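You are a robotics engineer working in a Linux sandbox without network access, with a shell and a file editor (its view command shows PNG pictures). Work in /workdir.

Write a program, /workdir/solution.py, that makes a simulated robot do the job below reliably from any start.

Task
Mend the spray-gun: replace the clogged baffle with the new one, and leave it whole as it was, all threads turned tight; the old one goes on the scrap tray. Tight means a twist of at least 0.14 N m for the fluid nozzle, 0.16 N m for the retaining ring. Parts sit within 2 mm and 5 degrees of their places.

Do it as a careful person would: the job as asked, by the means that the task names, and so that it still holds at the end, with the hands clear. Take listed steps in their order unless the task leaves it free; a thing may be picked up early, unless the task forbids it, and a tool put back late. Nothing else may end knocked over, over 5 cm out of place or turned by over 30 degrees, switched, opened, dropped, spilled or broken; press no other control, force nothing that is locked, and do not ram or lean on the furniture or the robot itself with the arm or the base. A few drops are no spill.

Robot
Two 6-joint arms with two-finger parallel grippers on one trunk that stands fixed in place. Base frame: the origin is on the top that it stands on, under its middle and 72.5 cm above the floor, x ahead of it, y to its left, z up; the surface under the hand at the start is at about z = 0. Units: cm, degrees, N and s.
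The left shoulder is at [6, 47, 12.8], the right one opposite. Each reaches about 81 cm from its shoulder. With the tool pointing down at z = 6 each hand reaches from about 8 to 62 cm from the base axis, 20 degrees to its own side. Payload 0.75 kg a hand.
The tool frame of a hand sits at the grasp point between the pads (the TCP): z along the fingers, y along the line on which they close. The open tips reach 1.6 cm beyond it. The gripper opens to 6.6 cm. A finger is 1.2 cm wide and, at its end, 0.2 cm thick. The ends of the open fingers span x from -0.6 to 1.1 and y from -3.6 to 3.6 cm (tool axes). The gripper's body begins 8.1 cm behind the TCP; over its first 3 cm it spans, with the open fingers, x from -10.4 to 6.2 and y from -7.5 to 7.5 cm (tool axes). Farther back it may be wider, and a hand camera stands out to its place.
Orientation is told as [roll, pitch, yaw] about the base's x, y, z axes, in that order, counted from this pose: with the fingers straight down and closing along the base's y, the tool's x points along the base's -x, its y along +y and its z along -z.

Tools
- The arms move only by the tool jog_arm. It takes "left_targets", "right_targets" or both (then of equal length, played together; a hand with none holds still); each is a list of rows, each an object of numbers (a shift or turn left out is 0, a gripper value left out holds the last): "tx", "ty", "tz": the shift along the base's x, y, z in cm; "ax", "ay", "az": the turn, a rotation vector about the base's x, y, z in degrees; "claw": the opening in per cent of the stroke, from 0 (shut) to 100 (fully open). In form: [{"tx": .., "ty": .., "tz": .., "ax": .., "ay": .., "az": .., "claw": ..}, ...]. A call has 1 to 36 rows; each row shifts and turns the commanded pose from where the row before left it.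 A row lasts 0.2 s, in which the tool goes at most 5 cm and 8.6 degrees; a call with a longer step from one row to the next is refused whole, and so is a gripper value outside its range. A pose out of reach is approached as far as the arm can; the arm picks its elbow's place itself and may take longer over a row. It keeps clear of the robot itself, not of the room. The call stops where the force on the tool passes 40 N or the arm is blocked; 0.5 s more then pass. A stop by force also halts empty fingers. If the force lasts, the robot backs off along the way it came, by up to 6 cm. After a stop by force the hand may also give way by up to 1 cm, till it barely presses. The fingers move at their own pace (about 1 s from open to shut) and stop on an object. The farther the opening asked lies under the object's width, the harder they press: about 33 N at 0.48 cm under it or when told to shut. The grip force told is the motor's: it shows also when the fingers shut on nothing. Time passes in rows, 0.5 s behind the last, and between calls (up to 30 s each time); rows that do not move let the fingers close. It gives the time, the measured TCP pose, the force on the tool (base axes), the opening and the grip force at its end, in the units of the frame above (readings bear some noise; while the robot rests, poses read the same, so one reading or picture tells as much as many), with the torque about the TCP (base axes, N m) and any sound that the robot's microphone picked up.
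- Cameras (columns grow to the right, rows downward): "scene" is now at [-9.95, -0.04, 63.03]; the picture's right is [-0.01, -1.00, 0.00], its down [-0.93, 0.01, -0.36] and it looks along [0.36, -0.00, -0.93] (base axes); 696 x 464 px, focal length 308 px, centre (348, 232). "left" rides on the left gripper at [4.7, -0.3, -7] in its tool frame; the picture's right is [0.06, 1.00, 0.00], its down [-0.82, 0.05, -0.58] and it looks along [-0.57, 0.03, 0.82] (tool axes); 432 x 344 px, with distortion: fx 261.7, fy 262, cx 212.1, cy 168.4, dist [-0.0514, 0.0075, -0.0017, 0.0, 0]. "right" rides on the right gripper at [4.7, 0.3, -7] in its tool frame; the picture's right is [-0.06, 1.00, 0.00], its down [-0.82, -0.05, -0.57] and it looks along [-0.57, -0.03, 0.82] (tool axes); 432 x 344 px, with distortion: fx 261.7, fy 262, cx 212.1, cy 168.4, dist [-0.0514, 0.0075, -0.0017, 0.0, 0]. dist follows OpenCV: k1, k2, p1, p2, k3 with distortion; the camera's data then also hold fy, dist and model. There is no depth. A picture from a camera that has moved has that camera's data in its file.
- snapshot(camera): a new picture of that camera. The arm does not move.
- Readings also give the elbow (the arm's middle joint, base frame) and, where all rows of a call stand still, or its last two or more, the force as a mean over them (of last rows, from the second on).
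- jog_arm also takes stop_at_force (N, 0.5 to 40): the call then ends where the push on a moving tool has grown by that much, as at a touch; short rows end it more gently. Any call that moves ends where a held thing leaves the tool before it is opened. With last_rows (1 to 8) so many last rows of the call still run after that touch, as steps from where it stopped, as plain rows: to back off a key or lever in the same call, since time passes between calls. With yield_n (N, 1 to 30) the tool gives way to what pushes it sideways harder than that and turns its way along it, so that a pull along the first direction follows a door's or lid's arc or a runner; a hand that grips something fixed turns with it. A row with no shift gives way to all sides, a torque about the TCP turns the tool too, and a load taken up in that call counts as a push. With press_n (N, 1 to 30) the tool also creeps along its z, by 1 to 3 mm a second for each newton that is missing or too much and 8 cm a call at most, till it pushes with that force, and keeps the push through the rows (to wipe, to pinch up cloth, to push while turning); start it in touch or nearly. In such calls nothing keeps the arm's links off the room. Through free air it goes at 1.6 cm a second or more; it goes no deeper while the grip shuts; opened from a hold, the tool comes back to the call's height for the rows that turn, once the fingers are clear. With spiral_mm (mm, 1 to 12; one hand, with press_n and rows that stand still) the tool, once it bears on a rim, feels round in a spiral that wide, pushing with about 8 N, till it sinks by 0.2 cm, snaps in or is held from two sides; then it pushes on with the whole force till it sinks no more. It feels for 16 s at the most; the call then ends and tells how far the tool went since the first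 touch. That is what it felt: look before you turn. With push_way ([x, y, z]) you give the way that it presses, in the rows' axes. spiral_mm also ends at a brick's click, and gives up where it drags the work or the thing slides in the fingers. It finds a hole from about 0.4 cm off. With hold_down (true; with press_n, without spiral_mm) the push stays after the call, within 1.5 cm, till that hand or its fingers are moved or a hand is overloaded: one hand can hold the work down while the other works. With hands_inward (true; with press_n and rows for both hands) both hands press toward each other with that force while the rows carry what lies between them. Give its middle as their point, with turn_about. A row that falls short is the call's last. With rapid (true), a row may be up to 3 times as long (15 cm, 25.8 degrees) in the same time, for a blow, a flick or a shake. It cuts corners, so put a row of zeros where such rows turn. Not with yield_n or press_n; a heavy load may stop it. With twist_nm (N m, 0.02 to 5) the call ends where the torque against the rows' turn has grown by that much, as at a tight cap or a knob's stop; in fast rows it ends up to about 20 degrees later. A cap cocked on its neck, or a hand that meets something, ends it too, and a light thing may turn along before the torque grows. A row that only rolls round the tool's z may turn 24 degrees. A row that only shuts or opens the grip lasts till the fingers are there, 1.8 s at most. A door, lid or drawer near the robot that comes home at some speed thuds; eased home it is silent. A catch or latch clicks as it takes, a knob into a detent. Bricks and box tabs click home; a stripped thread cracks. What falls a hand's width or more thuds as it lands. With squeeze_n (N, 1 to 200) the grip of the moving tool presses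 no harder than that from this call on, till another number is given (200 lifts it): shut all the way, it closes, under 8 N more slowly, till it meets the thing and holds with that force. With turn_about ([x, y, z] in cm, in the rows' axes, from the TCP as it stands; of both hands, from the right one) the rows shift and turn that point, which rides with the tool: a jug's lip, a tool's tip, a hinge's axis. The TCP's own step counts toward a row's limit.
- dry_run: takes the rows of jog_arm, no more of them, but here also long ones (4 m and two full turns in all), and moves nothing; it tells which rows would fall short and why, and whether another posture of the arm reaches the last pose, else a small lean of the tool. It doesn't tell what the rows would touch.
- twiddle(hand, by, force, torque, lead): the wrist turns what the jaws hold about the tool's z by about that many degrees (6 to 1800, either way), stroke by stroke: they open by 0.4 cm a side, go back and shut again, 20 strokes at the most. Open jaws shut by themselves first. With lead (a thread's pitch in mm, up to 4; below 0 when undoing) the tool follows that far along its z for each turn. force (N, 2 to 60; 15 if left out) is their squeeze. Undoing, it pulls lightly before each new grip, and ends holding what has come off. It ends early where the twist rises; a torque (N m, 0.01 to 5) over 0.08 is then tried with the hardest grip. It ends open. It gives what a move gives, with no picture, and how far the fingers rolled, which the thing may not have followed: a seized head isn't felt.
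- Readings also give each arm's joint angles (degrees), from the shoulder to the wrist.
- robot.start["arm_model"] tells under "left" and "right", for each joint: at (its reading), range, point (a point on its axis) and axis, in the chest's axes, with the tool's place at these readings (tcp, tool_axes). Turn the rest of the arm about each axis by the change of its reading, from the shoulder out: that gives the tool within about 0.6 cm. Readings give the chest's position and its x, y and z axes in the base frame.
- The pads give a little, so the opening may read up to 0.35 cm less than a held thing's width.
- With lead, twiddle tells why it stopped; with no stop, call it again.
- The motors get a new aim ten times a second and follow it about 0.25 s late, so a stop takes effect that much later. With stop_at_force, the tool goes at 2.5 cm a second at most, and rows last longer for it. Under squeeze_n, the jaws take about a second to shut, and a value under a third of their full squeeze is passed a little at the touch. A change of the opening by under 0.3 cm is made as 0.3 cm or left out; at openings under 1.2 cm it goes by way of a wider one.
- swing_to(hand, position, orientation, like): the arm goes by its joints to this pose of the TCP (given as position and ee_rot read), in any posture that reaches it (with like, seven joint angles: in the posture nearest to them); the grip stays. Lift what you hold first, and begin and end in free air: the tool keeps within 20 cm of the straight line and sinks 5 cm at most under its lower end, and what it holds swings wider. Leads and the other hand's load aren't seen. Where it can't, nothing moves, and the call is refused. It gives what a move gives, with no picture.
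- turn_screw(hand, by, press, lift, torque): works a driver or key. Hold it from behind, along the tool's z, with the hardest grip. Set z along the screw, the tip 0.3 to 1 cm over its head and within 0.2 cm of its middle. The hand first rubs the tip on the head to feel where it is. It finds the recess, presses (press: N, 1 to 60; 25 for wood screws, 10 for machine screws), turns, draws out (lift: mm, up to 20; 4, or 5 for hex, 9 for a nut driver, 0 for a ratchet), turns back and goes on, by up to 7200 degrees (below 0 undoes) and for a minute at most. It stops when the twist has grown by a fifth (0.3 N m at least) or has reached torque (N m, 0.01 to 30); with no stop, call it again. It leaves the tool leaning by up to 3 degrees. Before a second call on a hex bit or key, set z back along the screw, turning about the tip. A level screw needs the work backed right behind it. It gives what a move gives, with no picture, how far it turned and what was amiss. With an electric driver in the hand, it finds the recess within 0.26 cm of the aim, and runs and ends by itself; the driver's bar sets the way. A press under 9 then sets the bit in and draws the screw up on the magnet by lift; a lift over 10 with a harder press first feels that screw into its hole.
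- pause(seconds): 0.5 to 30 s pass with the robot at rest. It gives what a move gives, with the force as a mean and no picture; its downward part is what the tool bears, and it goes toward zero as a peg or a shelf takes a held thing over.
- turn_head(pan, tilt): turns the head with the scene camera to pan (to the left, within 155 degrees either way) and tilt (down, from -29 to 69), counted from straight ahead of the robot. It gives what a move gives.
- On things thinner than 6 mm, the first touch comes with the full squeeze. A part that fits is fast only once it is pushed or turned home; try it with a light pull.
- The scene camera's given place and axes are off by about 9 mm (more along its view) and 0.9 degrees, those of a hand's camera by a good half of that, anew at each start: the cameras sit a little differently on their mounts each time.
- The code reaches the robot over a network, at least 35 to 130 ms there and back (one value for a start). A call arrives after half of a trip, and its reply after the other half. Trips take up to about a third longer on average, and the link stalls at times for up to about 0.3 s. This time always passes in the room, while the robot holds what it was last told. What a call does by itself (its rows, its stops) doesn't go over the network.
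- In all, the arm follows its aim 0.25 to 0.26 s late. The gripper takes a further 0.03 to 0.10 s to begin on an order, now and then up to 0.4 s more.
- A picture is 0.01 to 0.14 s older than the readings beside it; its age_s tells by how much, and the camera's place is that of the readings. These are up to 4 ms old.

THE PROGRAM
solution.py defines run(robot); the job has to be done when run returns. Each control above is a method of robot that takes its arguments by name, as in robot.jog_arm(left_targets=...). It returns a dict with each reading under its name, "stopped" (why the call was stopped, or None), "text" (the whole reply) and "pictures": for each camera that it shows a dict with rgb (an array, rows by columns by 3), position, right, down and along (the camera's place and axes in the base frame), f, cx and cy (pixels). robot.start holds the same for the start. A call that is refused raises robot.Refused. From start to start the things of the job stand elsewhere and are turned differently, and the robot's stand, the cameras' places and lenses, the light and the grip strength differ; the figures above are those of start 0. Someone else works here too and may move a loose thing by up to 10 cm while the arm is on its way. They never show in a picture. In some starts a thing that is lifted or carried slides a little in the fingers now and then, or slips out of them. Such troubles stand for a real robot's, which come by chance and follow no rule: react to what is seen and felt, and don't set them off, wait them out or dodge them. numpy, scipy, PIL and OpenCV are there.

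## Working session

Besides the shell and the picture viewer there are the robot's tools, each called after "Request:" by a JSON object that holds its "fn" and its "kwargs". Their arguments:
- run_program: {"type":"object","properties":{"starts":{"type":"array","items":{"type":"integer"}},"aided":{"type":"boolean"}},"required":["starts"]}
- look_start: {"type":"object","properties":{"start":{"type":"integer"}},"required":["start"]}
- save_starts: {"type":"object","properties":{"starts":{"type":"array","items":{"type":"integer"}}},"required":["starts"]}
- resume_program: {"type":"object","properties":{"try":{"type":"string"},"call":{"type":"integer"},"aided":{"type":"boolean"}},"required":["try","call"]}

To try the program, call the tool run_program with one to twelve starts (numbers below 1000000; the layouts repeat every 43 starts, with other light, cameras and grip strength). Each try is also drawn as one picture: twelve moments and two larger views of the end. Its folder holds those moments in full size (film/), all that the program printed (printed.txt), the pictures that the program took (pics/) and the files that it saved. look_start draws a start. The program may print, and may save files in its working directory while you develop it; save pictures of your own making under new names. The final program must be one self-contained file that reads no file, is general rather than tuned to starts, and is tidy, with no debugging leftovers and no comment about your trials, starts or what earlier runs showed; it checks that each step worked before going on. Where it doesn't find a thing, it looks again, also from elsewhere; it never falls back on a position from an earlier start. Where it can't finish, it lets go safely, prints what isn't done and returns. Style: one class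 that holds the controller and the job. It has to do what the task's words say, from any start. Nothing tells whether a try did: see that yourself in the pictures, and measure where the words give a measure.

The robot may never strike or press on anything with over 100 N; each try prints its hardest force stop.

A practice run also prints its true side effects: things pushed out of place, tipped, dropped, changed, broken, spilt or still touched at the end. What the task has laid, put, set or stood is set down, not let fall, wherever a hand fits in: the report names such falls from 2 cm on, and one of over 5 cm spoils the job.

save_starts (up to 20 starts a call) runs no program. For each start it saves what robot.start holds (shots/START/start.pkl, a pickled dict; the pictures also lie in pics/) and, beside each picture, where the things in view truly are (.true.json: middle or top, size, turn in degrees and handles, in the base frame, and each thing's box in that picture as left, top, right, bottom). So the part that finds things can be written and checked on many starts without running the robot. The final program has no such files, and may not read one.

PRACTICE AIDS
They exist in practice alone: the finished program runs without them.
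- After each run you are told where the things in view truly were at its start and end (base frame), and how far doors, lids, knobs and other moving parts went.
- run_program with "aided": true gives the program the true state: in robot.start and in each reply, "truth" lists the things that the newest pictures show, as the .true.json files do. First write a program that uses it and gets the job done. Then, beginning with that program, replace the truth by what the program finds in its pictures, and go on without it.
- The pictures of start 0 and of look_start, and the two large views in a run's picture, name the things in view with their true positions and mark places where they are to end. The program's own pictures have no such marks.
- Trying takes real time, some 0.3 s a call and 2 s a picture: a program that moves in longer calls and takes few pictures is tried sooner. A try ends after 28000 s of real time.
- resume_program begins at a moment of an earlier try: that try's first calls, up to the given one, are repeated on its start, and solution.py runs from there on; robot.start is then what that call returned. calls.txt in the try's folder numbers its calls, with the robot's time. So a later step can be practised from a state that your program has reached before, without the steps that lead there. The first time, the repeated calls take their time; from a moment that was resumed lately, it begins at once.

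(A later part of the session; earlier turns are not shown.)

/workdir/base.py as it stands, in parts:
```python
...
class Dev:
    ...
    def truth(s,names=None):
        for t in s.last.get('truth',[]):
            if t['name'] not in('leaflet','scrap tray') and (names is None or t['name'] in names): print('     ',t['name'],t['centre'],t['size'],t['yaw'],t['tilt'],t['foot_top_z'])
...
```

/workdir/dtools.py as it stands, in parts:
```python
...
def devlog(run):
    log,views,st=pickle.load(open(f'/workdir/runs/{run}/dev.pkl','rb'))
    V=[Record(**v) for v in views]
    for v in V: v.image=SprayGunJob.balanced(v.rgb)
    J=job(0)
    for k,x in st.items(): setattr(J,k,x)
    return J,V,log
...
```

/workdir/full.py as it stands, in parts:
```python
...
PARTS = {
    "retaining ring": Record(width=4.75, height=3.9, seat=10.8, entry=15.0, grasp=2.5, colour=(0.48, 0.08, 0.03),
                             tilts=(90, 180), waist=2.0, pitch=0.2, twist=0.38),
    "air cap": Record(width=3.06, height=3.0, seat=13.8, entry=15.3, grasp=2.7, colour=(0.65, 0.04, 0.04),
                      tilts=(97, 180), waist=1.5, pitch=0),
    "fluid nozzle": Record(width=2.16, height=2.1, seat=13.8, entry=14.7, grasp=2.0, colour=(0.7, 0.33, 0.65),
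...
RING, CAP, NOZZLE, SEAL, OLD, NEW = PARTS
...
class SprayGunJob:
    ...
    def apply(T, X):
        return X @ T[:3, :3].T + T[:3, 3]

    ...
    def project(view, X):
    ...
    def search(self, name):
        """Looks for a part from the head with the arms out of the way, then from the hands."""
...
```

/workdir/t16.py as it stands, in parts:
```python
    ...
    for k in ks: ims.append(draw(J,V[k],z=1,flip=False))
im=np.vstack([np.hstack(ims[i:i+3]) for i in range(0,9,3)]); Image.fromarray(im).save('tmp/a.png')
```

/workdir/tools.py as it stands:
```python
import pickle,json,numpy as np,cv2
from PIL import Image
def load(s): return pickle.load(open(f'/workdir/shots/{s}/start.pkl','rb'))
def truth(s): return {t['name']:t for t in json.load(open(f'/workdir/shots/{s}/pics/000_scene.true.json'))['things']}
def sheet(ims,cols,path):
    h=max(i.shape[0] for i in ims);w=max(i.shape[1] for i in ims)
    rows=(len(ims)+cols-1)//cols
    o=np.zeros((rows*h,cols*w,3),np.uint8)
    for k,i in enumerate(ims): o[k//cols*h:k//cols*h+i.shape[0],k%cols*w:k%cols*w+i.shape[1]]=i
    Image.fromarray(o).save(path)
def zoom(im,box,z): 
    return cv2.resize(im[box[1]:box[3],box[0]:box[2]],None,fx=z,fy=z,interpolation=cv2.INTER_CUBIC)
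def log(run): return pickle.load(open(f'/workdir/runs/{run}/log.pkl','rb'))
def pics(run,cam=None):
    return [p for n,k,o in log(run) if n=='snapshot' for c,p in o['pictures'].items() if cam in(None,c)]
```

Request:
{"fn": "run_program", "kwargs": {"starts": [86,87,88,90,92,95,97,98,100,103], "aided": true}}

```text
start 86: the program ran to its end; ended at 1262 s after 497 calls; force stops 0; side effects: gun worn was dropped, not set down; picture: runs/019_start86/film.png
truly, at the start (base frame, cm): new baffle middle [7.1, 25.7, 0.6], turned 157.0 degrees; air cap middle [12.0, 9.0, 15.3], turned -90.0 degrees; retaining ring middle [12.0, 9.0, 12.7], turned -90.0 degrees; scrap tray middle [20.8, -19.5, 1.4], turned -122.0 degrees; leaflet middle [38.8, 17.1, 13.3], turned -84.0 degrees
truly, at the end (base frame, cm): new baffle middle [12.0, 9.0, 12.4], turned -135.0 degrees; seal ring middle [56.7, 68.5, 1.6], turned -132.0 degrees; air cap middle [25.8, 44.6, 1.5], turned -147.0 degrees; fluid nozzle middle [18.5, 32.5, 0.8], turned -58.0 degrees; retaining ring middle [18.3, 35.4, 2.3], turned 2.0 degrees; clogged baffle middle [19.2, -22.0, 1.0], turned 39.0 degrees; scrap tray middle [20.7, -19.6, 1.4], turned -122.0 degrees; leaflet middle [38.8, 17.1, 13.3], turned -84.0 degrees
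Trying again: the retaining ring isn't between the fingers.
Trying again: the air cap isn't between the fingers.
Trying again: the fluid nozzle isn't between the fingers.
Trying again: the seal ring isn't between the fingers.
Trying again: the clogged baffle isn't between the fingers.
Trying again: the seal ring wasn't found.
Trying again: the seal ring wasn't found.
Trying again: the seal ring wasn't found.
Trying again: the seal ring wasn't found.
Trying again: the seal ring wasn't found.
Trying again: the seal ring wasn't found.
Giving up: the seal ring wasn't found.
Not done: the seal ring isn't on the gun.
Not done: the fluid nozzle isn't on the gun.
Not done: the air cap isn't on the gun.
Not done: the retaining ring isn't on the gun.
end 497 ['new baffle'] False True

start 87: the program ran to its end; ended at 2915 s after 1200 calls; force stops 6, the hardest at 61 N; side effects: gun worn was dropped, not set down; picture: runs/019_start87/film.png
truly, at the start (base frame, cm): new baffle middle [21.4, -4.4, 0.6], turned -42.0 degrees; air cap middle [12.0, 4.0, 15.3], turned -90.0 degrees; retaining ring middle [12.0, 4.0, 12.7], turned -90.0 degrees; scrap tray middle [4.2, -21.0, 1.4], turned -138.0 degrees; leaflet middle [40.6, -0.7, 13.3], turned -85.0 degrees
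truly, at the end (base frame, cm): new baffle middle [12.0, 4.0, 12.4], turned 44.0 degrees; seal ring middle [12.0, 3.9, 13.4], turned 147.0 degrees; air cap middle [23.4, 1.0, 1.5], turned 64.0 degrees; fluid nozzle middle [12.0, 4.0, 14.9], turned 170.0 degrees; retaining ring middle [19.4, 19.0, 2.4], turned 174.0 degrees; clogged baffle middle [3.2, -22.8, 1.0], turned -116.0 degrees; scrap tray middle [4.2, -21.0, 1.4], turned -138.0 degrees
Trying again: the retaining ring isn't between the fingers.
Trying again: the air cap isn't between the fingers.
Trying again: the fluid nozzle isn't between the fingers.
Trying again: the seal ring isn't between the fingers.
Trying again: the clogged baffle isn't between the fingers.
Trying again: the arm was stopped: stopped in row 4 (left hand): the force on the tool passed its limit at 61 N (the readings are from after the stop); the commanded pose is now the measured one.
Trying again: the arm was stopped: stopped in row 13 (left hand): the arm was blocked; the commanded pose is now the measured one.
Trying again: the arm was stopped: stopped in row 4 (left hand): the force on the tool passed its limit at 45 N (the readings are from after the stop); the commanded pose is now the measured one.
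Trying again: the arm was stopped: stopped in row 4 (left hand): the force on the tool passed its limit at 44 N (the readings are from after the stop); the commanded pose is now the measured one.
Trying again: the arm was stopped: stopped in row 6 (left hand): the force on the tool passed its limit at 50 N (the readings are from after the stop); the commanded pose is now the measured one.
Trying again: the arm was stopped: stopped in row 24 (left hand): the force on the tool passed its limit at 52 N (the readings are from after the stop); the commanded pose is now the measured one.
Giving up: the arm was stopped: stopped in row 4 (left hand): the force on the tool passed its limit at 47 N (the readings are from after the stop); the commanded pose is now the measured one.
Not done: the air cap isn't on the gun.
Not done: the retaining ring isn't on the gun.
end 1200 ['new baffle', 'seal ring', 'fluid nozzle'] False True

start 88: the program ran to its end; ended at 1718 s after 732 calls; force stops 0; side effects: gun worn was dropped, not set down; picture: runs/019_start88/film.png
truly, at the start (base frame, cm): new baffle middle [3.4, 28.2, 0.6], turned -171.0 degrees; air cap middle [12.0, 9.0, 15.3], turned -90.0 degrees; retaining ring middle [12.0, 9.0, 12.7], turned -90.0 degrees; scrap tray middle [4.9, -14.2, 1.4], turned 151.0 degrees; leaflet middle [34.1, 2.0, 13.3], turned -103.0 degrees
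truly, at the end (base frame, cm): new baffle middle [12.0, 8.9, 12.4], turned 179.0 degrees; air cap middle [12.0, 8.9, 15.3], turned 91.0 degrees; fluid nozzle middle [12.0, 9.0, 14.8], turned 124.0 degrees; retaining ring middle [23.7, 12.5, 2.4], turned -161.0 degrees; clogged baffle middle [5.1, -13.2, 1.0], turned -95.0 degrees; scrap tray middle [4.9, -14.2, 1.4], turned 151.0 degrees
Trying again: the retaining ring isn't between the fingers.
Trying again: the air cap isn't between the fingers.
Trying again: the fluid nozzle isn't between the fingers.
Trying again: the seal ring isn't between the fingers.
Trying again: the clogged baffle isn't between the fingers.
Trying again: the retaining ring can't be reached.
Trying again: the retaining ring can't be reached.
Trying again: the retaining ring can't be reached.
Trying again: the retaining ring can't be reached.
Trying again: the retaining ring can't be reached.
Trying again: the retaining ring can't be reached.
Giving up: the retaining ring can't be reached.
Not done: the retaining ring isn't on the gun.
end 732 ['new baffle', 'seal ring', 'fluid nozzle', 'air cap'] False True

start 90: the program ran to its end; ended at 1417 s after 703 calls; force stops 0; side effects: gun worn was dropped, not set down; picture: runs/019_start90/film.png
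truly, at the start (base frame, cm): new baffle middle [15.2, 19.6, 0.6], turned 141.0 degrees; air cap middle [22.0, 9.0, 15.3], turned -90.0 degrees; retaining ring middle [22.0, 9.0, 12.7], turned -90.0 degrees; scrap tray middle [23.4, -20.7, 1.4], turned -59.0 degrees; leaflet middle [51.1, -2.6, 13.3], turned -102.0 degrees
truly, at the end (base frame, cm): new baffle middle [22.0, 9.0, 12.4], turned -91.0 degrees; seal ring middle [21.9, 9.0, 13.4], turned -87.0 degrees; air cap middle [22.1, 9.0, 15.3], turned -91.0 degrees; fluid nozzle middle [22.0, 9.0, 14.8], turned -73.0 degrees; retaining ring middle [35.2, -12.1, 2.4], turned -169.0 degrees; clogged baffle middle [8.1, -27.8, 0.6], turned 81.0 degrees; scrap tray middle [23.4, -20.7, 1.4], turned -59.0 degrees
Trying again: the retaining ring isn't between the fingers.
Trying again: the air cap isn't between the fingers.
Trying again: the fluid nozzle isn't between the fingers.
Trying again: the seal ring isn't between the fingers.
Trying again: the clogged baffle isn't between the fingers.
Trying again: the retaining ring can't be reached.
Trying again: the retaining ring can't be reached.
Trying again: the retaining ring can't be reached.
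Trying again: the retaining ring can't be reached.
Trying again: the retaining ring can't be reached.
Trying again: the retaining ring can't be reached.
Giving up: the retaining ring can't be reached.
Not done: the clogged baffle isn't on the scrap tray.
Not done: the retaining ring isn't on the gun.
end 703 ['new baffle', 'seal ring', 'fluid nozzle', 'air cap'] False False

start 92: the program ran to its end; ended at 1458 s after 711 calls; force stops 0; side effects: gun worn was dropped, not set down; picture: runs/019_start92/film.png
truly, at the start (base frame, cm): new baffle middle [26.8, 19.7, 0.6], turned 67.0 degrees; air cap middle [27.0, 4.0, 15.3], turned -90.0 degrees; fluid nozzle middle [27.0, 4.0, 14.8], turned -90.0 degrees; retaining ring middle [27.0, 4.0, 12.7], turned -90.0 degrees; scrap tray middle [14.2, -15.5, 1.4], turned 65.0 degrees; leaflet middle [48.7, -8.3, 13.3], turned -83.0 degrees
truly, at the end (base frame, cm): new baffle middle [27.0, 3.9, 12.4], turned 0.0 degrees; seal ring middle [27.0, 4.0, 13.4], turned -78.0 degrees; air cap middle [17.3, 4.0, 1.5], turned 26.0 degrees; fluid nozzle middle [27.0, 4.0, 14.9], turned -147.0 degrees; retaining ring middle [21.9, 25.6, 2.4], turned 132.0 degrees; clogged baffle middle [27.1, -25.8, 0.6], turned -66.0 degrees; scrap tray middle [14.2, -15.5, 1.4], turned 65.0 degrees
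Trying again: the retaining ring isn't between the fingers.
Trying again: the air cap isn't between the fingers.
Trying again: the fluid nozzle isn't between the fingers.
Trying again: the seal ring isn't between the fingers.
Trying again: the clogged baffle isn't between the fingers.
Trying again: the air cap can't be reached.
Trying again: the air cap can't be reached.
Trying again: the air cap can't be reached.
Trying again: the air cap can't be reached.
Trying again: the air cap can't be reached.
Giving up: the air cap can't be reached.
Not done: the clogged baffle isn't on the scrap tray.
Not done: the air cap isn't on the gun.
Not done: the retaining ring isn't on the gun.
end 711 ['new baffle', 'seal ring', 'fluid nozzle'] False False

start 95: the program ran to its end; ended at 821 s after 445 calls; force stops 0; side effects: gun worn was dropped, not set down; picture: runs/019_start95/film.png
truly, at the start (base frame, cm): new baffle middle [28.3, 25.6, 0.6], turned 179.0 degrees; air cap middle [12.0, 9.0, 15.3], turned -90.0 degrees; retaining ring middle [12.0, 9.0, 12.7], turned -90.0 degrees; scrap tray middle [23.3, -19.9, 1.4], turned 1.0 degrees; leaflet middle [45.8, 3.6, 13.3], turned -94.0 degrees
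truly, at the end (base frame, cm): new baffle middle [12.0, 9.0, 12.4], turned 179.0 degrees; seal ring middle [12.0, 8.9, 13.4], turned -88.0 degrees; air cap middle [12.1, 8.9, 15.3], turned 91.0 degrees; fluid nozzle middle [12.0, 9.0, 14.9], turned 125.0 degrees; retaining ring middle [13.7, 35.2, 2.4], turned 158.0 degrees; clogged baffle middle [28.6, -4.1, 0.6], turned -79.0 degrees; scrap tray middle [23.3, -19.9, 1.4], turned 1.0 degrees
Trying again: the retaining ring isn't between the fingers.
Trying again: the air cap isn't between the fingers.
Trying again: the fluid nozzle isn't between the fingers.
Trying again: the seal ring isn't between the fingers.
Trying again: the clogged baffle isn't between the fingers.
Trying again: the retaining ring can't be reached.
Trying again: the retaining ring can't be reached.
Trying again: the retaining ring can't be reached.
Trying again: the retaining ring can't be reached.
Trying again: the retaining ring can't be reached.
Trying again: the retaining ring can't be reached.
Giving up: the retaining ring can't be reached.
Not done: the clogged baffle isn't on the scrap tray.
Not done: the retaining ring isn't on the gun.
end 445 ['new baffle', 'seal ring', 'fluid nozzle', 'air cap'] False False

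start 97: the program ran to its end; ended at 1924 s after 944 calls; force stops 0; side effects: gun worn was dropped, not set down; picture: runs/019_start97/film.png
truly, at the start (base frame, cm): new baffle middle [11.5, 12.3, 0.6], turned 74.0 degrees; air cap middle [22.0, 9.0, 15.3], turned -90.0 degrees; fluid nozzle middle [22.0, 9.0, 14.8], turned -90.0 degrees; retaining ring middle [22.0, 9.0, 12.7], turned -90.0 degrees; scrap tray middle [8.8, -14.1, 1.4], turned 9.0 degrees; leaflet middle [55.2, 11.8, 13.3], turned -89.0 degrees
truly, at the end (base frame, cm): new baffle middle [22.0, 8.9, 12.4], turned 178.0 degrees; air cap middle [22.0, 9.0, 15.3], turned 89.0 degrees; retaining ring middle [34.7, -12.9, 2.4], turned -108.0 degrees; clogged baffle middle [10.7, -14.9, 1.0], turned 2.0 degrees; scrap tray middle [8.7, -14.2, 1.4], turned 9.0 degrees
Trying again: the retaining ring isn't between the fingers.
Trying again: the air cap isn't between the fingers.
Trying again: the fluid nozzle isn't between the fingers.
Trying again: the seal ring isn't between the fingers.
Trying again: the clogged baffle isn't between the fingers.
Trying again: the fingers didn't get the air cap.
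Trying again: the retaining ring can't be reached.
Trying again: the retaining ring can't be reached.
Trying again: the retaining ring can't be reached.
Trying again: the retaining ring can't be reached.
Trying again: the retaining ring can't be reached.
Trying again: the retaining ring can't be reached.
Giving up: the retaining ring can't be reached.
Not done: the retaining ring isn't on the gun.
end 944 ['new baffle', 'seal ring', 'fluid nozzle', 'air cap'] False True

start 98: the program ran to its end; ended at 1861 s after 1123 calls; force stops 0; side effects: none; picture: runs/019_start98/film.png
truly, at the start (base frame, cm): new baffle middle [30.0, 23.5, 0.6], turned 52.0 degrees; air cap middle [27.0, 9.0, 15.3], turned -90.0 degrees; fluid nozzle middle [27.0, 9.0, 14.8], turned -90.0 degrees; retaining ring middle [27.0, 9.0, 12.7], turned -90.0 degrees; scrap tray middle [32.1, -15.6, 1.4], turned -40.0 degrees; leaflet middle [62.0, 15.2, 13.3], turned -93.0 degrees
truly, at the end (base frame, cm): new baffle middle [27.0, 9.0, 12.4], turned 46.0 degrees; seal ring middle [27.0, 9.0, 13.4], turned 102.0 degrees; air cap middle [42.0, 31.5, 1.5], turned 52.0 degrees; fluid nozzle middle [45.5, 18.1, 1.0], turned 104.0 degrees; retaining ring middle [39.0, 11.4, 1.9], turned 121.0 degrees; clogged baffle middle [32.4, -16.1, 1.0], turned -96.0 degrees; scrap tray middle [32.1, -15.6, 1.4], turned -40.0 degrees
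Trying again: the retaining ring isn't between the fingers.
Trying again: the air cap isn't between the fingers.
Trying again: the fluid nozzle isn't between the fingers.
Trying again: the seal ring isn't between the fingers.
Trying again: the clogged baffle isn't between the fingers.
Trying again: a place is out of reach.
Giving up: a place is out of reach.
Not done: the fluid nozzle isn't on the gun.
Not done: the air cap isn't on the gun.
Not done: the retaining ring isn't on the gun.
end 1123 ['new baffle', 'seal ring'] False True

start 100: the program ran to its end; ended at 343 s after 175 calls; force stops 0; side effects: none; picture: runs/019_start100/film.png
truly, at the start (base frame, cm): new baffle middle [11.6, 26.6, 0.6], turned 162.0 degrees; air cap middle [22.0, 4.0, 15.3], turned -90.0 degrees; fluid nozzle middle [22.0, 4.0, 14.8], turned -90.0 degrees; retaining ring middle [22.0, 4.0, 12.7], turned -90.0 degrees; scrap tray middle [19.9, -20.9, 1.4], turned 139.0 degrees; leaflet middle [55.8, 16.2, 13.3], turned -86.0 degrees
truly, at the end (base frame, cm): new baffle middle [11.6, 26.6, 0.6], turned 162.0 degrees; seal ring middle [32.7, 3.5, 1.6], turned -114.0 degrees; air cap middle [30.1, -5.6, 1.5], turned 164.0 degrees; fluid nozzle middle [34.5, 12.2, 0.8], turned -127.0 degrees; retaining ring middle [32.4, 14.8, 1.9], turned 126.0 degrees; clogged baffle middle [22.0, 4.0, 12.4], turned -90.0 degrees; scrap tray middle [19.9, -20.9, 1.4], turned 139.0 degrees; leaflet middle [55.8, 16.2, 13.3], turned -86.0 degrees
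Trying again: the retaining ring isn't between the fingers.
Trying again: the air cap isn't between the fingers.
Trying again: the fluid nozzle isn't between the fingers.
Trying again: the seal ring isn't between the fingers.
Trying again: there is no clear way.
Trying again: there is no clear way.
Trying again: there is no clear way.
Trying again: there is no clear way.
Trying again: there is no clear way.
Trying again: there is no clear way.
Trying again: there is no clear way.
Trying again: there is no clear way.
Trying again: there is no clear way.
Trying again: there is no clear way.
Trying again: there is no clear way.
Trying again: there is no clear way.
Trying again: there is no clear way.
Trying again: there is no clear way.
Trying again: there is no clear way.
Trying again: there is no clear way.
Trying again: there is no clear way.
Trying again: there is no clear way.
Trying again: there is no clear way.
Trying again: there is no clear way.
Trying again: there is no clear way.
Trying again: there is no clear way.
Trying again: there is no clear way.
Trying again: there is no clear way.
Trying again: there is no clear way.
Trying again: there is no clear way.
Trying again: there is no clear way.
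Trying again: there is no clear way.
Trying again: there is no clear way.
Trying again: there is no clear way.
Trying again: there is no clear way.
Trying again: there is no clear way.
Trying again: there is no clear way.
Trying again: there is no clear way.
Trying again: there is no clear way.
end 175 ['clogged baffle'] False False

start 103: the program ran to its end; ended at 556 s after 295 calls; force stops 0; side effects: gun worn was dropped, not set down; picture: runs/019_start103/film.png
truly, at the start (base frame, cm): new baffle middle [22.3, 26.9, 0.6], turned -168.0 degrees; air cap middle [22.0, 4.0, 15.3], turned -90.0 degrees; fluid nozzle middle [22.0, 4.0, 14.8], turned -90.0 degrees; retaining ring middle [22.0, 4.0, 12.7], turned -90.0 degrees; scrap tray middle [14.8, -23.2, 1.4], turned 40.0 degrees; leaflet middle [51.0, -7.2, 13.3], turned -94.0 degrees
truly, at the end (base frame, cm): 
Trying again: the retaining ring isn't between the fingers.
Trying again: the air cap isn't between the fingers.
Trying again: the fluid nozzle isn't between the fingers.
Trying again: the seal ring isn't between the fingers.
Trying again: the clogged baffle isn't between the fingers.
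Trying again: the fluid nozzle can't be reached.
Trying again: the fluid nozzle can't be reached.
Trying again: the fluid nozzle can't be reached.
Trying again: the fluid nozzle can't be reached.
Trying again: the fluid nozzle can't be reached.
Trying again: the fluid nozzle can't be reached.
Giving up: the fluid nozzle can't be reached.
Not done: the fluid nozzle isn't on the gun.
Not done: the air cap isn't on the gun.
Not done: the retaining ring isn't on the gun.
end 295 ['new baffle', 'seal ring'] False True
```

```bash
cd /workdir; for s in 86 87 88 97 98 103; do echo == $s; grep "DROP clogged\|pick_up clogged\|> scrap\|close_on clogged" runs/019_start$s/log.txt | cut -c1-120;  grep "locate.*clogged" runs/019_start$s/log.txt | head -3| cut -c1-200; done; grep -n -B25 "passed its limit at 61" runs/019_start87/log.txt | head -70 | cut -c1-230
```

```text
== 86
 176  353.8      close_on clogged baffle [ 0.   0.  11.8] -> None p [-0.03 -0.07 13.88] zax [ 2.97 17.37] yaw 80.0 F [1.
 184  377.2  !! DROP clogged baffle [  9.3  -29.1   13.27]
 186  380.7    locate 31 scene clogged baffle [0.83, 0.63, 0.6] (array([  7.12, -31.31,   0.01]), 1, 0) true [  7.2 -31. ] 0.40 yaw 39.0 tilt 180
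 231  438.4    locate 39 scene clogged baffle [0.84, 0.83, 0.62] (array([  7.17, -31.34,  -0.  ]), 2, 0) true [  7.2 -31. ] 0.40 yaw 39.0 tilt 180
 234  446.0        locate 40 scene clogged baffle [0.84, 0.83, 0.61] (array([  7.16, -31.34,  -0.  ]), 2, 0) true [  7.2 -31. ] 0.40 yaw 39.0 tilt 180
== 87
 186  362.9      close_on clogged baffle [ 0.   0.  11.8] -> None p [ 0.03  0.07 13.98] zax [1.92 9.99] yaw 79.9 F [-0.3
 194  388.8  !! DROP clogged baffle [ -7.83 -25.14  21.21]
 196  392.2    locate 31 scene clogged baffle [0.76, 0.7, 0.69] (array([ -8.67, -27.17,   0.02]), 1, 0) true [ -8.8 -26.8] 0.40 yaw -116.0 tilt 0
 241  449.6    locate 39 scene clogged baffle [0.77, 0.77, 0.67] (array([ -8.71, -27.17,  -0.01]), 2, 0) true [ -8.8 -26.8] 0.40 yaw -116.0 tilt 0
 292  510.0    locate 47 scene clogged baffle [0.78, 0.78, 0.7] (array([ -8.68, -27.18,  -0.  ]), 3, 0) true [ -8.8 -26.8] 0.40 yaw -116.0 tilt 0
== 88
 179  356.8      close_on clogged baffle [ 0.   0.  11.8] -> None p [-0.04 -0.03 14.07] zax [ 3.09 17.37] yaw 80.0 F [-0
 187  381.4  !! DROP clogged baffle [ -7.74 -23.01  14.75]
 189  385.5    locate 31 scene clogged baffle [0.73, 0.65, 0.6] (array([ -7.34, -22.17,  -0.01]), 0, 0) true [ -6.9 -22.2] 0.40 yaw -95.0 tilt 0
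 241  443.4    locate 39 scene clogged baffle [0.73, 0.73, 0.65] (array([ -7.35, -22.19,  -0.  ]), 1, 0) true [ -6.9 -22.2] 0.40 yaw -95.0 tilt 0
 281  490.7    locate 47 scene clogged baffle [0.75, 0.73, 0.63] (array([ -7.37, -22.19,  -0.  ]), 1, 0) true [ -6.9 -22.2] 0.40 yaw -95.0 tilt 0
== 97
 193  346.7      close_on clogged baffle [ 0.   0.  11.8] -> None p [-0.    0.04 14.21] zax [ 3.28 17.33] yaw 79.7 F [3.
 201  364.1  !! DROP clogged baffle [-13.24 -23.53  20.26]
 203  367.7    locate 31 scene clogged baffle [0.75, 0.65, 0.63] (array([-10.9 , -24.55,  -0.01]), 0, 0) true [-11.3 -23.9] 0.40 yaw 2.0 tilt 180
 252  428.7    locate 39 scene clogged baffle [0.77, 0.77, 0.69] (array([-10.89, -24.56,  -0.02]), 0, 0) true [-11.3 -23.9] 0.40 yaw 2.0 tilt 180
 258  442.0    locate 42 scene clogged baffle [0.77, 0.77, 0.69] (array([-10.89, -24.56,  -0.02]), 0, 0) true [-11.3 -23.9] 0.40 yaw 2.0 tilt 180
== 98
 188  342.6      close_on clogged baffle [ 0.   0.  11.8] -> None p [ 0.   -0.08 14.12] zax [ 4.  25.1] yaw 79.9 F [-1.1
 196  363.2  !! DROP clogged baffle [  4.89 -24.78  10.95]
 198  366.9    locate 31 scene clogged baffle [0.77, 0.67, 0.66] (array([  5.52, -25.45,  -0.  ]), 0, 0) true [  5.4 -25.1] 0.40 yaw -96.0 tilt 0
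 204  382.5    locate 34 scene clogged baffle [0.77, 0.74, 0.7] (array([  5.54, -25.46,  -0.01]), 0, 0) true [  5.4 -25.1] 0.40 yaw -96.0 tilt 0
 247  428.1    locate 42 scene clogged baffle [0.77, 0.77, 0.67] (array([  5.53, -25.46,  -0.02]), 0, 0) true [  5.4 -25.1] 0.40 yaw -96.0 tilt 0
== 103
 184  358.2      close_on clogged baffle [ 0.   0.  11.8] -> None p [-0.04  0.04 13.97] zax [1.82 9.64] yaw 79.7 F [2.1,
 192  374.8  !! DROP clogged baffle [ -7.12 -27.27  13.96]
 194  378.5    locate 31 scene clogged baffle [0.8, 0.79, 0.67] (array([ -8.2 , -29.53,  -0.04]), -176, 90) true [0. 0.] 11.80 yaw -90.0 tilt 0
 241  437.9    locate 39 scene clogged baffle [0.84, 0.8, 0.79] (array([ -8.23, -29.5 ,  -0.  ]), -175, 90) true [0. 0.] 11.80 yaw -90.0 tilt 0
 288  500.3    locate 47 scene clogged baffle [0.84, 0.8, 0.79] (array([ -8.23, -29.5 ,  -0.  ]), -176, 90) true [0. 0.] 11.80 yaw -90.0 tilt 0
1450-1159 2835.0    let_go  -> None p [ 0.03 -0.33 15.98] zax [ 0.32 -0.78] yaw -99.3 F [0.6, -1.6, -1.3] Tz 0.02 gap 3.55 0.0
1451-1160 2840.4    trim True 0 [-0.04  0.06  0.01  0.17  0.03  0.11]
1452-1162 2842.4    close_on fluid nozzle [ 0.    0.   13.93] -> None p [ 0.08  0.29 15.95] zax [0.19 0.24] yaw 80.2 F [0.2, 1.3, -0.4] Tz -0.02 gap 1.96 33.0
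1453-1163 2848.0    turn 80 -100 0.35 -> None p [-0.02 -0.35 15.87] zax [ 0.22 -0.77] yaw -99.5 F [-0.4, -4.2, 8.6] Tz 0.05 gap 1.96 32.7
1454-1164 2848.0  placed fluid nozzle True 180 true [0. 0.] 13.90 yaw -31.0 tilt 0 | cap true [11.4 -3. ] -0.80 yaw 64.0 tilt 98
1455-1164 2848.0  > screw_down
1456-1166 2850.0    let_go  -> None p [ 0.05 -0.38 15.88] zax [ 0.3  -0.88] yaw -99.4 F [0.9, -5.0, 0.7] Tz -0.01 gap 3.55 0.0
1457-1167 2855.2    trim True 0 [-0.04 -0.04  0.05 -0.15 -0.02  0.02]
1458-1169 2857.1    close_on fluid nozzle [ 0.    0.   13.86] -> None p [ 0.07  0.18 16.05] zax [ 0.13 -0.06] yaw 80.1 F [-0.3, 4.3, 0.0] Tz 0.0 gap 1.96 33.5
1459-1170 2860.9    turn 80 -28.0 0.35 -> None p [ 0.22 -0.13 16.01] zax [ 0.11 -0.5 ] yaw -27.4 F [0.1, 3.1, 0.5] Tz 0.07 gap 1.96 32.8
1460-1171 2862.1    turn -28.0 -36.0 0.1 -> None p [ 0.21 -0.15 16.01] zax [ 0.09 -0.17] yaw -35.2 F [0.1, 1.6, 0.6] Tz 0.01 gap 1.96 33.1
1461-1172 2863.4    turn -36.0 -44.0 0.1 -> None p [ 0.19 -0.17 16.  ] zax [ 0.11 -0.23] yaw -43.3 F [-0.2, 6.3, -0.4] Tz 0.06 gap 1.96 33.1
1462-1173 2864.6    turn -44.0 -52.0 0.1 -> None p [ 0.15 -0.17 16.  ] zax [ 0.09 -0.23] yaw -51.4 F [-1.3, 2.7, -0.5] Tz 0.05 gap 1.96 32.9
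1463-1174 2865.8    turn -52.0 -60.0 0.1 -> None p [ 0.14 -0.19 16.  ] zax [ 0.1  -0.24] yaw -59.3 F [-0.3, 3.6, -0.3] Tz 0.02 gap 1.96 32.7
1464-1175 2867.1    turn -60.0 -68.0 0.1 -> None p [ 0.11 -0.2  16.  ] zax [ 0.12 -0.27] yaw -67.5 F [-0.6, 4.1, -0.3] Tz 0.02 gap 1.96 33.0
1465-1176 2868.3    turn -68.0 -76.0 0.1 -> None p [ 0.09 -0.23 16.  ] zax [ 0.05 -0.24] yaw -74.8 F [-1.2, 3.8, 0.7] Tz 0.24 gap 1.96 33.2
1466-1177 2869.3    turn -76.0 -78.5 0.1 -> None p [ 0.09 -0.24 16.  ] zax [ 0.12 -0.27] yaw -77.1 F [-2.1, 6.4, -0.3] Tz 0.34 gap 1.96 33.5
1467-1179 2871.4    turn -78.5 -81.0 0.1 -> None p [ 0.08 -0.24 16.  ] zax [ 0.05 -0.13] yaw -79.1 F [-0.7, 3.4, -0.6] Tz 0.38 gap 1.96 33.4
1468-1181 2872.6  placed fluid nozzle False 19 true [0. 0.] 13.80 yaw 170.0 tilt 0 | cap true [11.4 -3. ] -0.80 yaw 64.0 tilt 98
1469-1183 2874.7  let_go  -> None p [ 0.11 -0.27 15.97] zax [ 0.26 -0.21] yaw -79.7 F [0.5, -7.3, 1.4] Tz 0.01 gap 3.55 0.2
1470-1184 2876.7  > survey
1471-1185 2876.7    find_tray True [0.74, 0.74, 0.41]
1472-1185 2876.7    locate 383 scene clogged baffle [0.79, 0.79, 0.7] (array([ -8.68, -27.18,   0.01]), 3, 0) true [ -8.8 -26.8] 0.40 yaw -116.0 tilt 0
1473-1185 2876.7  > pick_up air cap
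1474-1185 2876.7    best_grasp air cap -> (90, -36) p [ 0.15 -0.23 21.55] zax [ 0.6  -0.44] yaw -79.6 F [-0.6, 6.5, -3.7] Tz 0.01 gap 3.55 0.1
1475:1187 2888.0    ! jog_arm {'stopped': 'stopped in row 4 (left hand): the force on the tool passed its limit at 61 N (the readings are from after the stop); the commanded pose is now the measured one'}
1476:1187 2888.0  !! ERROR the arm was stopped: stopped in row 4 (left hand): the force on the tool passed its limit at 61 N (the readings are from after the stop); the commanded pose is now the measured one
1477-Traceback (most recent call last):
1478-  File "solution.py", line 1379, in next_step
1479-    try: r = super().next_step()
1480-             ~~~~~~~~~~~~~~~~~^^
1481-  File "solution.py", line 1275, in next_step
1482-    self.pick_up(left, (NEW, SEAL, NOZZLE, CAP, RING)[len(self.fitted)])
1483-    ~~~~~~~~~~~~^^^^^^^^^^^^^^^^^^^^^^^^^^^^^^^^^^^^^^^^^^^^^^^^^^^^^^^^
1484-  File "solution.py", line 1401, in f
1485-    try: r = getattr(SprayGunJob, name)(self, *a, **k)
1486-             ~~~~~~~~~~~~~~~~~~~~~~~~~~^^^^^^^^^^^^^^^
1487-  File "solution.py", line 929, in pick_up
1488-    self.travel(arm, pose(8), min(STROKE, part.width + 1.8))
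1489-    ~~~~~~~~~~~^^^^^^^^^^^^^^^^^^^^^^^^^^^^^^^^^^^^^^^^^^^^^
1490-  File "solution.py", line 1401, in f
1491-    try: r = getattr(SprayGunJob, name)(self, *a, **k)
1492-             ~~~~~~~~~~~~~~~~~~~~~~~~~~^^^^^^^^^^^^^^^
1493-  File "solution.py", line 797, in travel
1494-    self.follow(arm, poses, gap)
1495-    ~~~~~~~~~~~^^^^^^^^^^^^^^^^^
1496-  File "solution.py", line 314, in follow
1497-    return self.drive(arm, path, gap, **options)
1498-           ~~~~~~~~~~^^^^^^^^^^^^^^^^^^^^^^^^^^^
1499-  File "solution.py", line 300, in drive
1500-    raise RuntimeError("the arm was stopped: %s" % stopped)
1501:RuntimeError: the arm was stopped: stopped in row 4 (left hand): the force on the tool passed its limit at 61 N (the readings are from after the stop); the commanded pose is now the measured one
```

```bash
cd /workdir && cat > t19.py <<'E'
import re,sys,glob,collections
C=collections.Counter()
for f in sorted(glob.glob('runs/%s*/log.txt'%sys.argv[1])):
    for l in open(f):
        m=re.search(r'locate (\d+) (\w+) (.*?) \[(.*?)\] (None|\(array\(\[(.*?)\]\), (\S+), (\d+)\)) true (\?|\[(.*?)\] (\S+) yaw (\S+) tilt (\S+))',l)
        if not m or m.group(9)=='?': continue
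        tt=int(m.group(13)); 
        if m.group(5)=='None': got='None'
        else:
            p=[float(x) for x in m.group(6).split(',')]; q=[float(x) for x in m.group(10).split()]
            got=m.group(8) if abs(p[0]-q[0])+abs(p[1]-q[1])<3 else 'far'
        C[(m.group(3),'scene' if m.group(2)=='scene' else 'hand',round(tt/5)*5,got)]+=1
for k in sorted(C): print(k,C[k])
E
python3 t19.py 019
```

```text
('air cap', 'hand', 0, '0') 17
('air cap', 'hand', 0, 'None') 5
('air cap', 'hand', 0, 'far') 2
('air cap', 'hand', 100, '97') 8
('air cap', 'hand', 100, 'None') 1
('air cap', 'scene', 0, '0') 33
('air cap', 'scene', 0, '97') 16
('air cap', 'scene', 0, 'far') 16
('air cap', 'scene', 100, '180') 1
('air cap', 'scene', 100, '97') 104
('air cap', 'scene', 100, 'None') 3
('air cap', 'scene', 100, 'far') 9
('clogged baffle', 'scene', 0, '0') 273
('clogged baffle', 'scene', 0, '90') 1
('clogged baffle', 'scene', 0, 'far') 9
('clogged baffle', 'scene', 180, '0') 177
('clogged baffle', 'scene', 180, '90') 1
('fluid nozzle', 'hand', 0, '0') 187
('fluid nozzle', 'hand', 0, '138') 107
('fluid nozzle', 'hand', 0, '90') 3
('fluid nozzle', 'hand', 0, 'None') 6
('fluid nozzle', 'hand', 90, '138') 19
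('fluid nozzle', 'hand', 90, '90') 47
('fluid nozzle', 'hand', 90, 'None') 7
('fluid nozzle', 'hand', 130, '138') 128
('fluid nozzle', 'hand', 130, '90') 3
('fluid nozzle', 'hand', 130, 'None') 30
('fluid nozzle', 'scene', 0, '0') 105
('fluid nozzle', 'scene', 0, '90') 46
('fluid nozzle', 'scene', 0, 'None') 2
('fluid nozzle', 'scene', 90, '0') 1
('fluid nozzle', 'scene', 90, '90') 9
('fluid nozzle', 'scene', 90, 'None') 27
('fluid nozzle', 'scene', 130, '0') 6
('fluid nozzle', 'scene', 130, '90') 70
('fluid nozzle', 'scene', 130, 'None') 52
('new baffle', 'hand', 0, '0') 28
('new baffle', 'hand', 0, 'None') 1
('new baffle', 'scene', 0, '0') 59
('retaining ring', 'hand', 90, '90') 1
('retaining ring', 'scene', 0, 'far') 2
('retaining ring', 'scene', 90, '180') 73
('retaining ring', 'scene', 90, '90') 50
('retaining ring', 'scene', 90, 'far') 3
('retaining ring', 'scene', 175, 'far') 1
('seal ring', 'hand', 0, '0') 13
('seal ring', 'hand', 0, 'None') 1
('seal ring', 'hand', 90, 'None') 49
('seal ring', 'hand', 180, '0') 9
('seal ring', 'scene', 0, '0') 7
('seal ring', 'scene', 0, 'None') 4
('seal ring', 'scene', 90, 'None') 34
('seal ring', 'scene', 180, '0') 6
('seal ring', 'scene', 180, 'None') 2
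```

```bash
cd /workdir && cat > fall.py <<'E'
from dtools import *
import glob
# collect views with fallen parts
out=[]
for f in sorted(glob.glob('runs/019_*/dev.pkl')):
    run=f.split('/')[1]; J,V,log=devlog(run); seen={}
    for k,v in enumerate(V):
        for n in PARTS:
            t=v.truth.get(n)
            if not t or t['centre'][2]>3.5 or getattr(v,'held',None)==n: continue
            if n not in v.fallen: continue
            c=np.array(t['centre'])-J.g
            X=J.apply(inv(v.pose),c)
            if X[2]<3: continue
            u=J.project(v,X).astype(int)
            if not(np.all(u>12) and np.all(u<v.size-12)) or v.blocked[u[1],u[0]]: continue
            key=(n,v.arm=='scene',tuple(np.round(c[:2]/1.5)),round(t['tilt']/20),round(X[2]/4))
            if key in seen: continue
            seen[key]=1
            out.append(dict(run=run,k=k,name=n,c=c,t=t,dist=X[2],u=u,view={a:b for a,b in vars(v).items() if a not in('image','truth')},st={a:getattr(J,a) for a in('world','gun_place','leaflet','tray')}))
pickle.dump(out,open('tmp/fall.pkl','wb'))
import collections
print(collections.Counter((o['name'],o['view']['arm']=='scene',round(o['t']['tilt']/10)*10,o['dist']<20) for o in out))
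E
python3 fall.py; cat > t20.py <<'E'
from dtools import *
O=pickle.load(open('tmp/fall.pkl','rb')); ims=[]
sel=[o for o in O if o['view']['arm']!='scene' and o['dist']<26 and (20<o['t']['tilt']<170 or o['name']==NOZZLE)]
sel.sort(key=lambda o:(o['name'],round(o['t']['tilt']/10),o['dist']))
import itertools
for key,g in itertools.groupby(sel,key=lambda o:(o['name'],round(o['t']['tilt']/10))):
    g=list(g)
    for o in g[::max(1,len(g)//8)][:8]:
        r=int(262*PARTS[o['name']].width*.95/o['dist']); u=o['u']
        im=cv2.getRectSubPix(o['view']['rgb'],(2*r,2*r),(float(u[0]),float(u[1])))
        im=cv2.resize((255*(im/255.)**.7).astype(np.uint8),(160,160),interpolation=cv2.INTER_CUBIC)
        cv2.putText(im,'%s %d d%.0f'%(o['run'][9:],o['t']['tilt'],o['dist']),(2,12),0,.4,(255,0,0)); ims.append(im)
sheet(ims,8,'tmp/a.png'); print(len(ims))
E
python3 t20.py
```

```text
Counter({('retaining ring', False, 90, np.False_): 36, ('fluid nozzle', False, 130, np.True_): 32, ('air cap', False, 100, np.False_): 26, ('fluid nozzle', False, 130, np.False_): 25, ('seal ring', False, 0, np.False_): 21, ('fluid nozzle', False, 0, np.True_): 19, ('fluid nozzle', True, 130, np.False_): 15, ('retaining ring', True, 90, np.False_): 14, ('clogged baffle', False, 0, np.False_): 14, ('air cap', False, 0, np.False_): 12, ('fluid nozzle', False, 90, np.True_): 12, ('seal ring', False, 0, np.True_): 12, ('air cap', False, 100, np.True_): 11, ('seal ring', False, 180, np.False_): 10, ('air cap', True, 100, np.False_): 10, ('fluid nozzle', False, 90, np.False_): 10, ('air cap', False, 0, np.True_): 10, ('air cap', True, 0, np.False_): 9, ('clogged baffle', False, 180, np.False_): 9, ('fluid nozzle', True, 90, np.False_): 9, ('clogged baffle', True, 0, np.False_): 8, ('clogged baffle', True, 180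, np.False_): 7, ('seal ring', False, 180, np.True_): 7, ('retaining ring', False, 90, np.True_): 6, ('fluid nozzle', True, 0, np.False_): 6, ('seal ring', True, 0, np.False_): 5, ('fluid nozzle', False, 0, np.False_): 5, ('retaining ring', False, 0, np.False_): 5, ('seal ring', False, 90, np.False_): 3, ('seal ring', True, 90, np.False_): 3, ('seal ring', True, 180, np.False_): 3, ('retaining ring', False, 180, np.False_): 2, ('retaining ring', True, 0, np.False_): 2, ('retaining ring', False, 0, np.True_): 2, ('retaining ring', True, 180, np.False_): 1})
40
```

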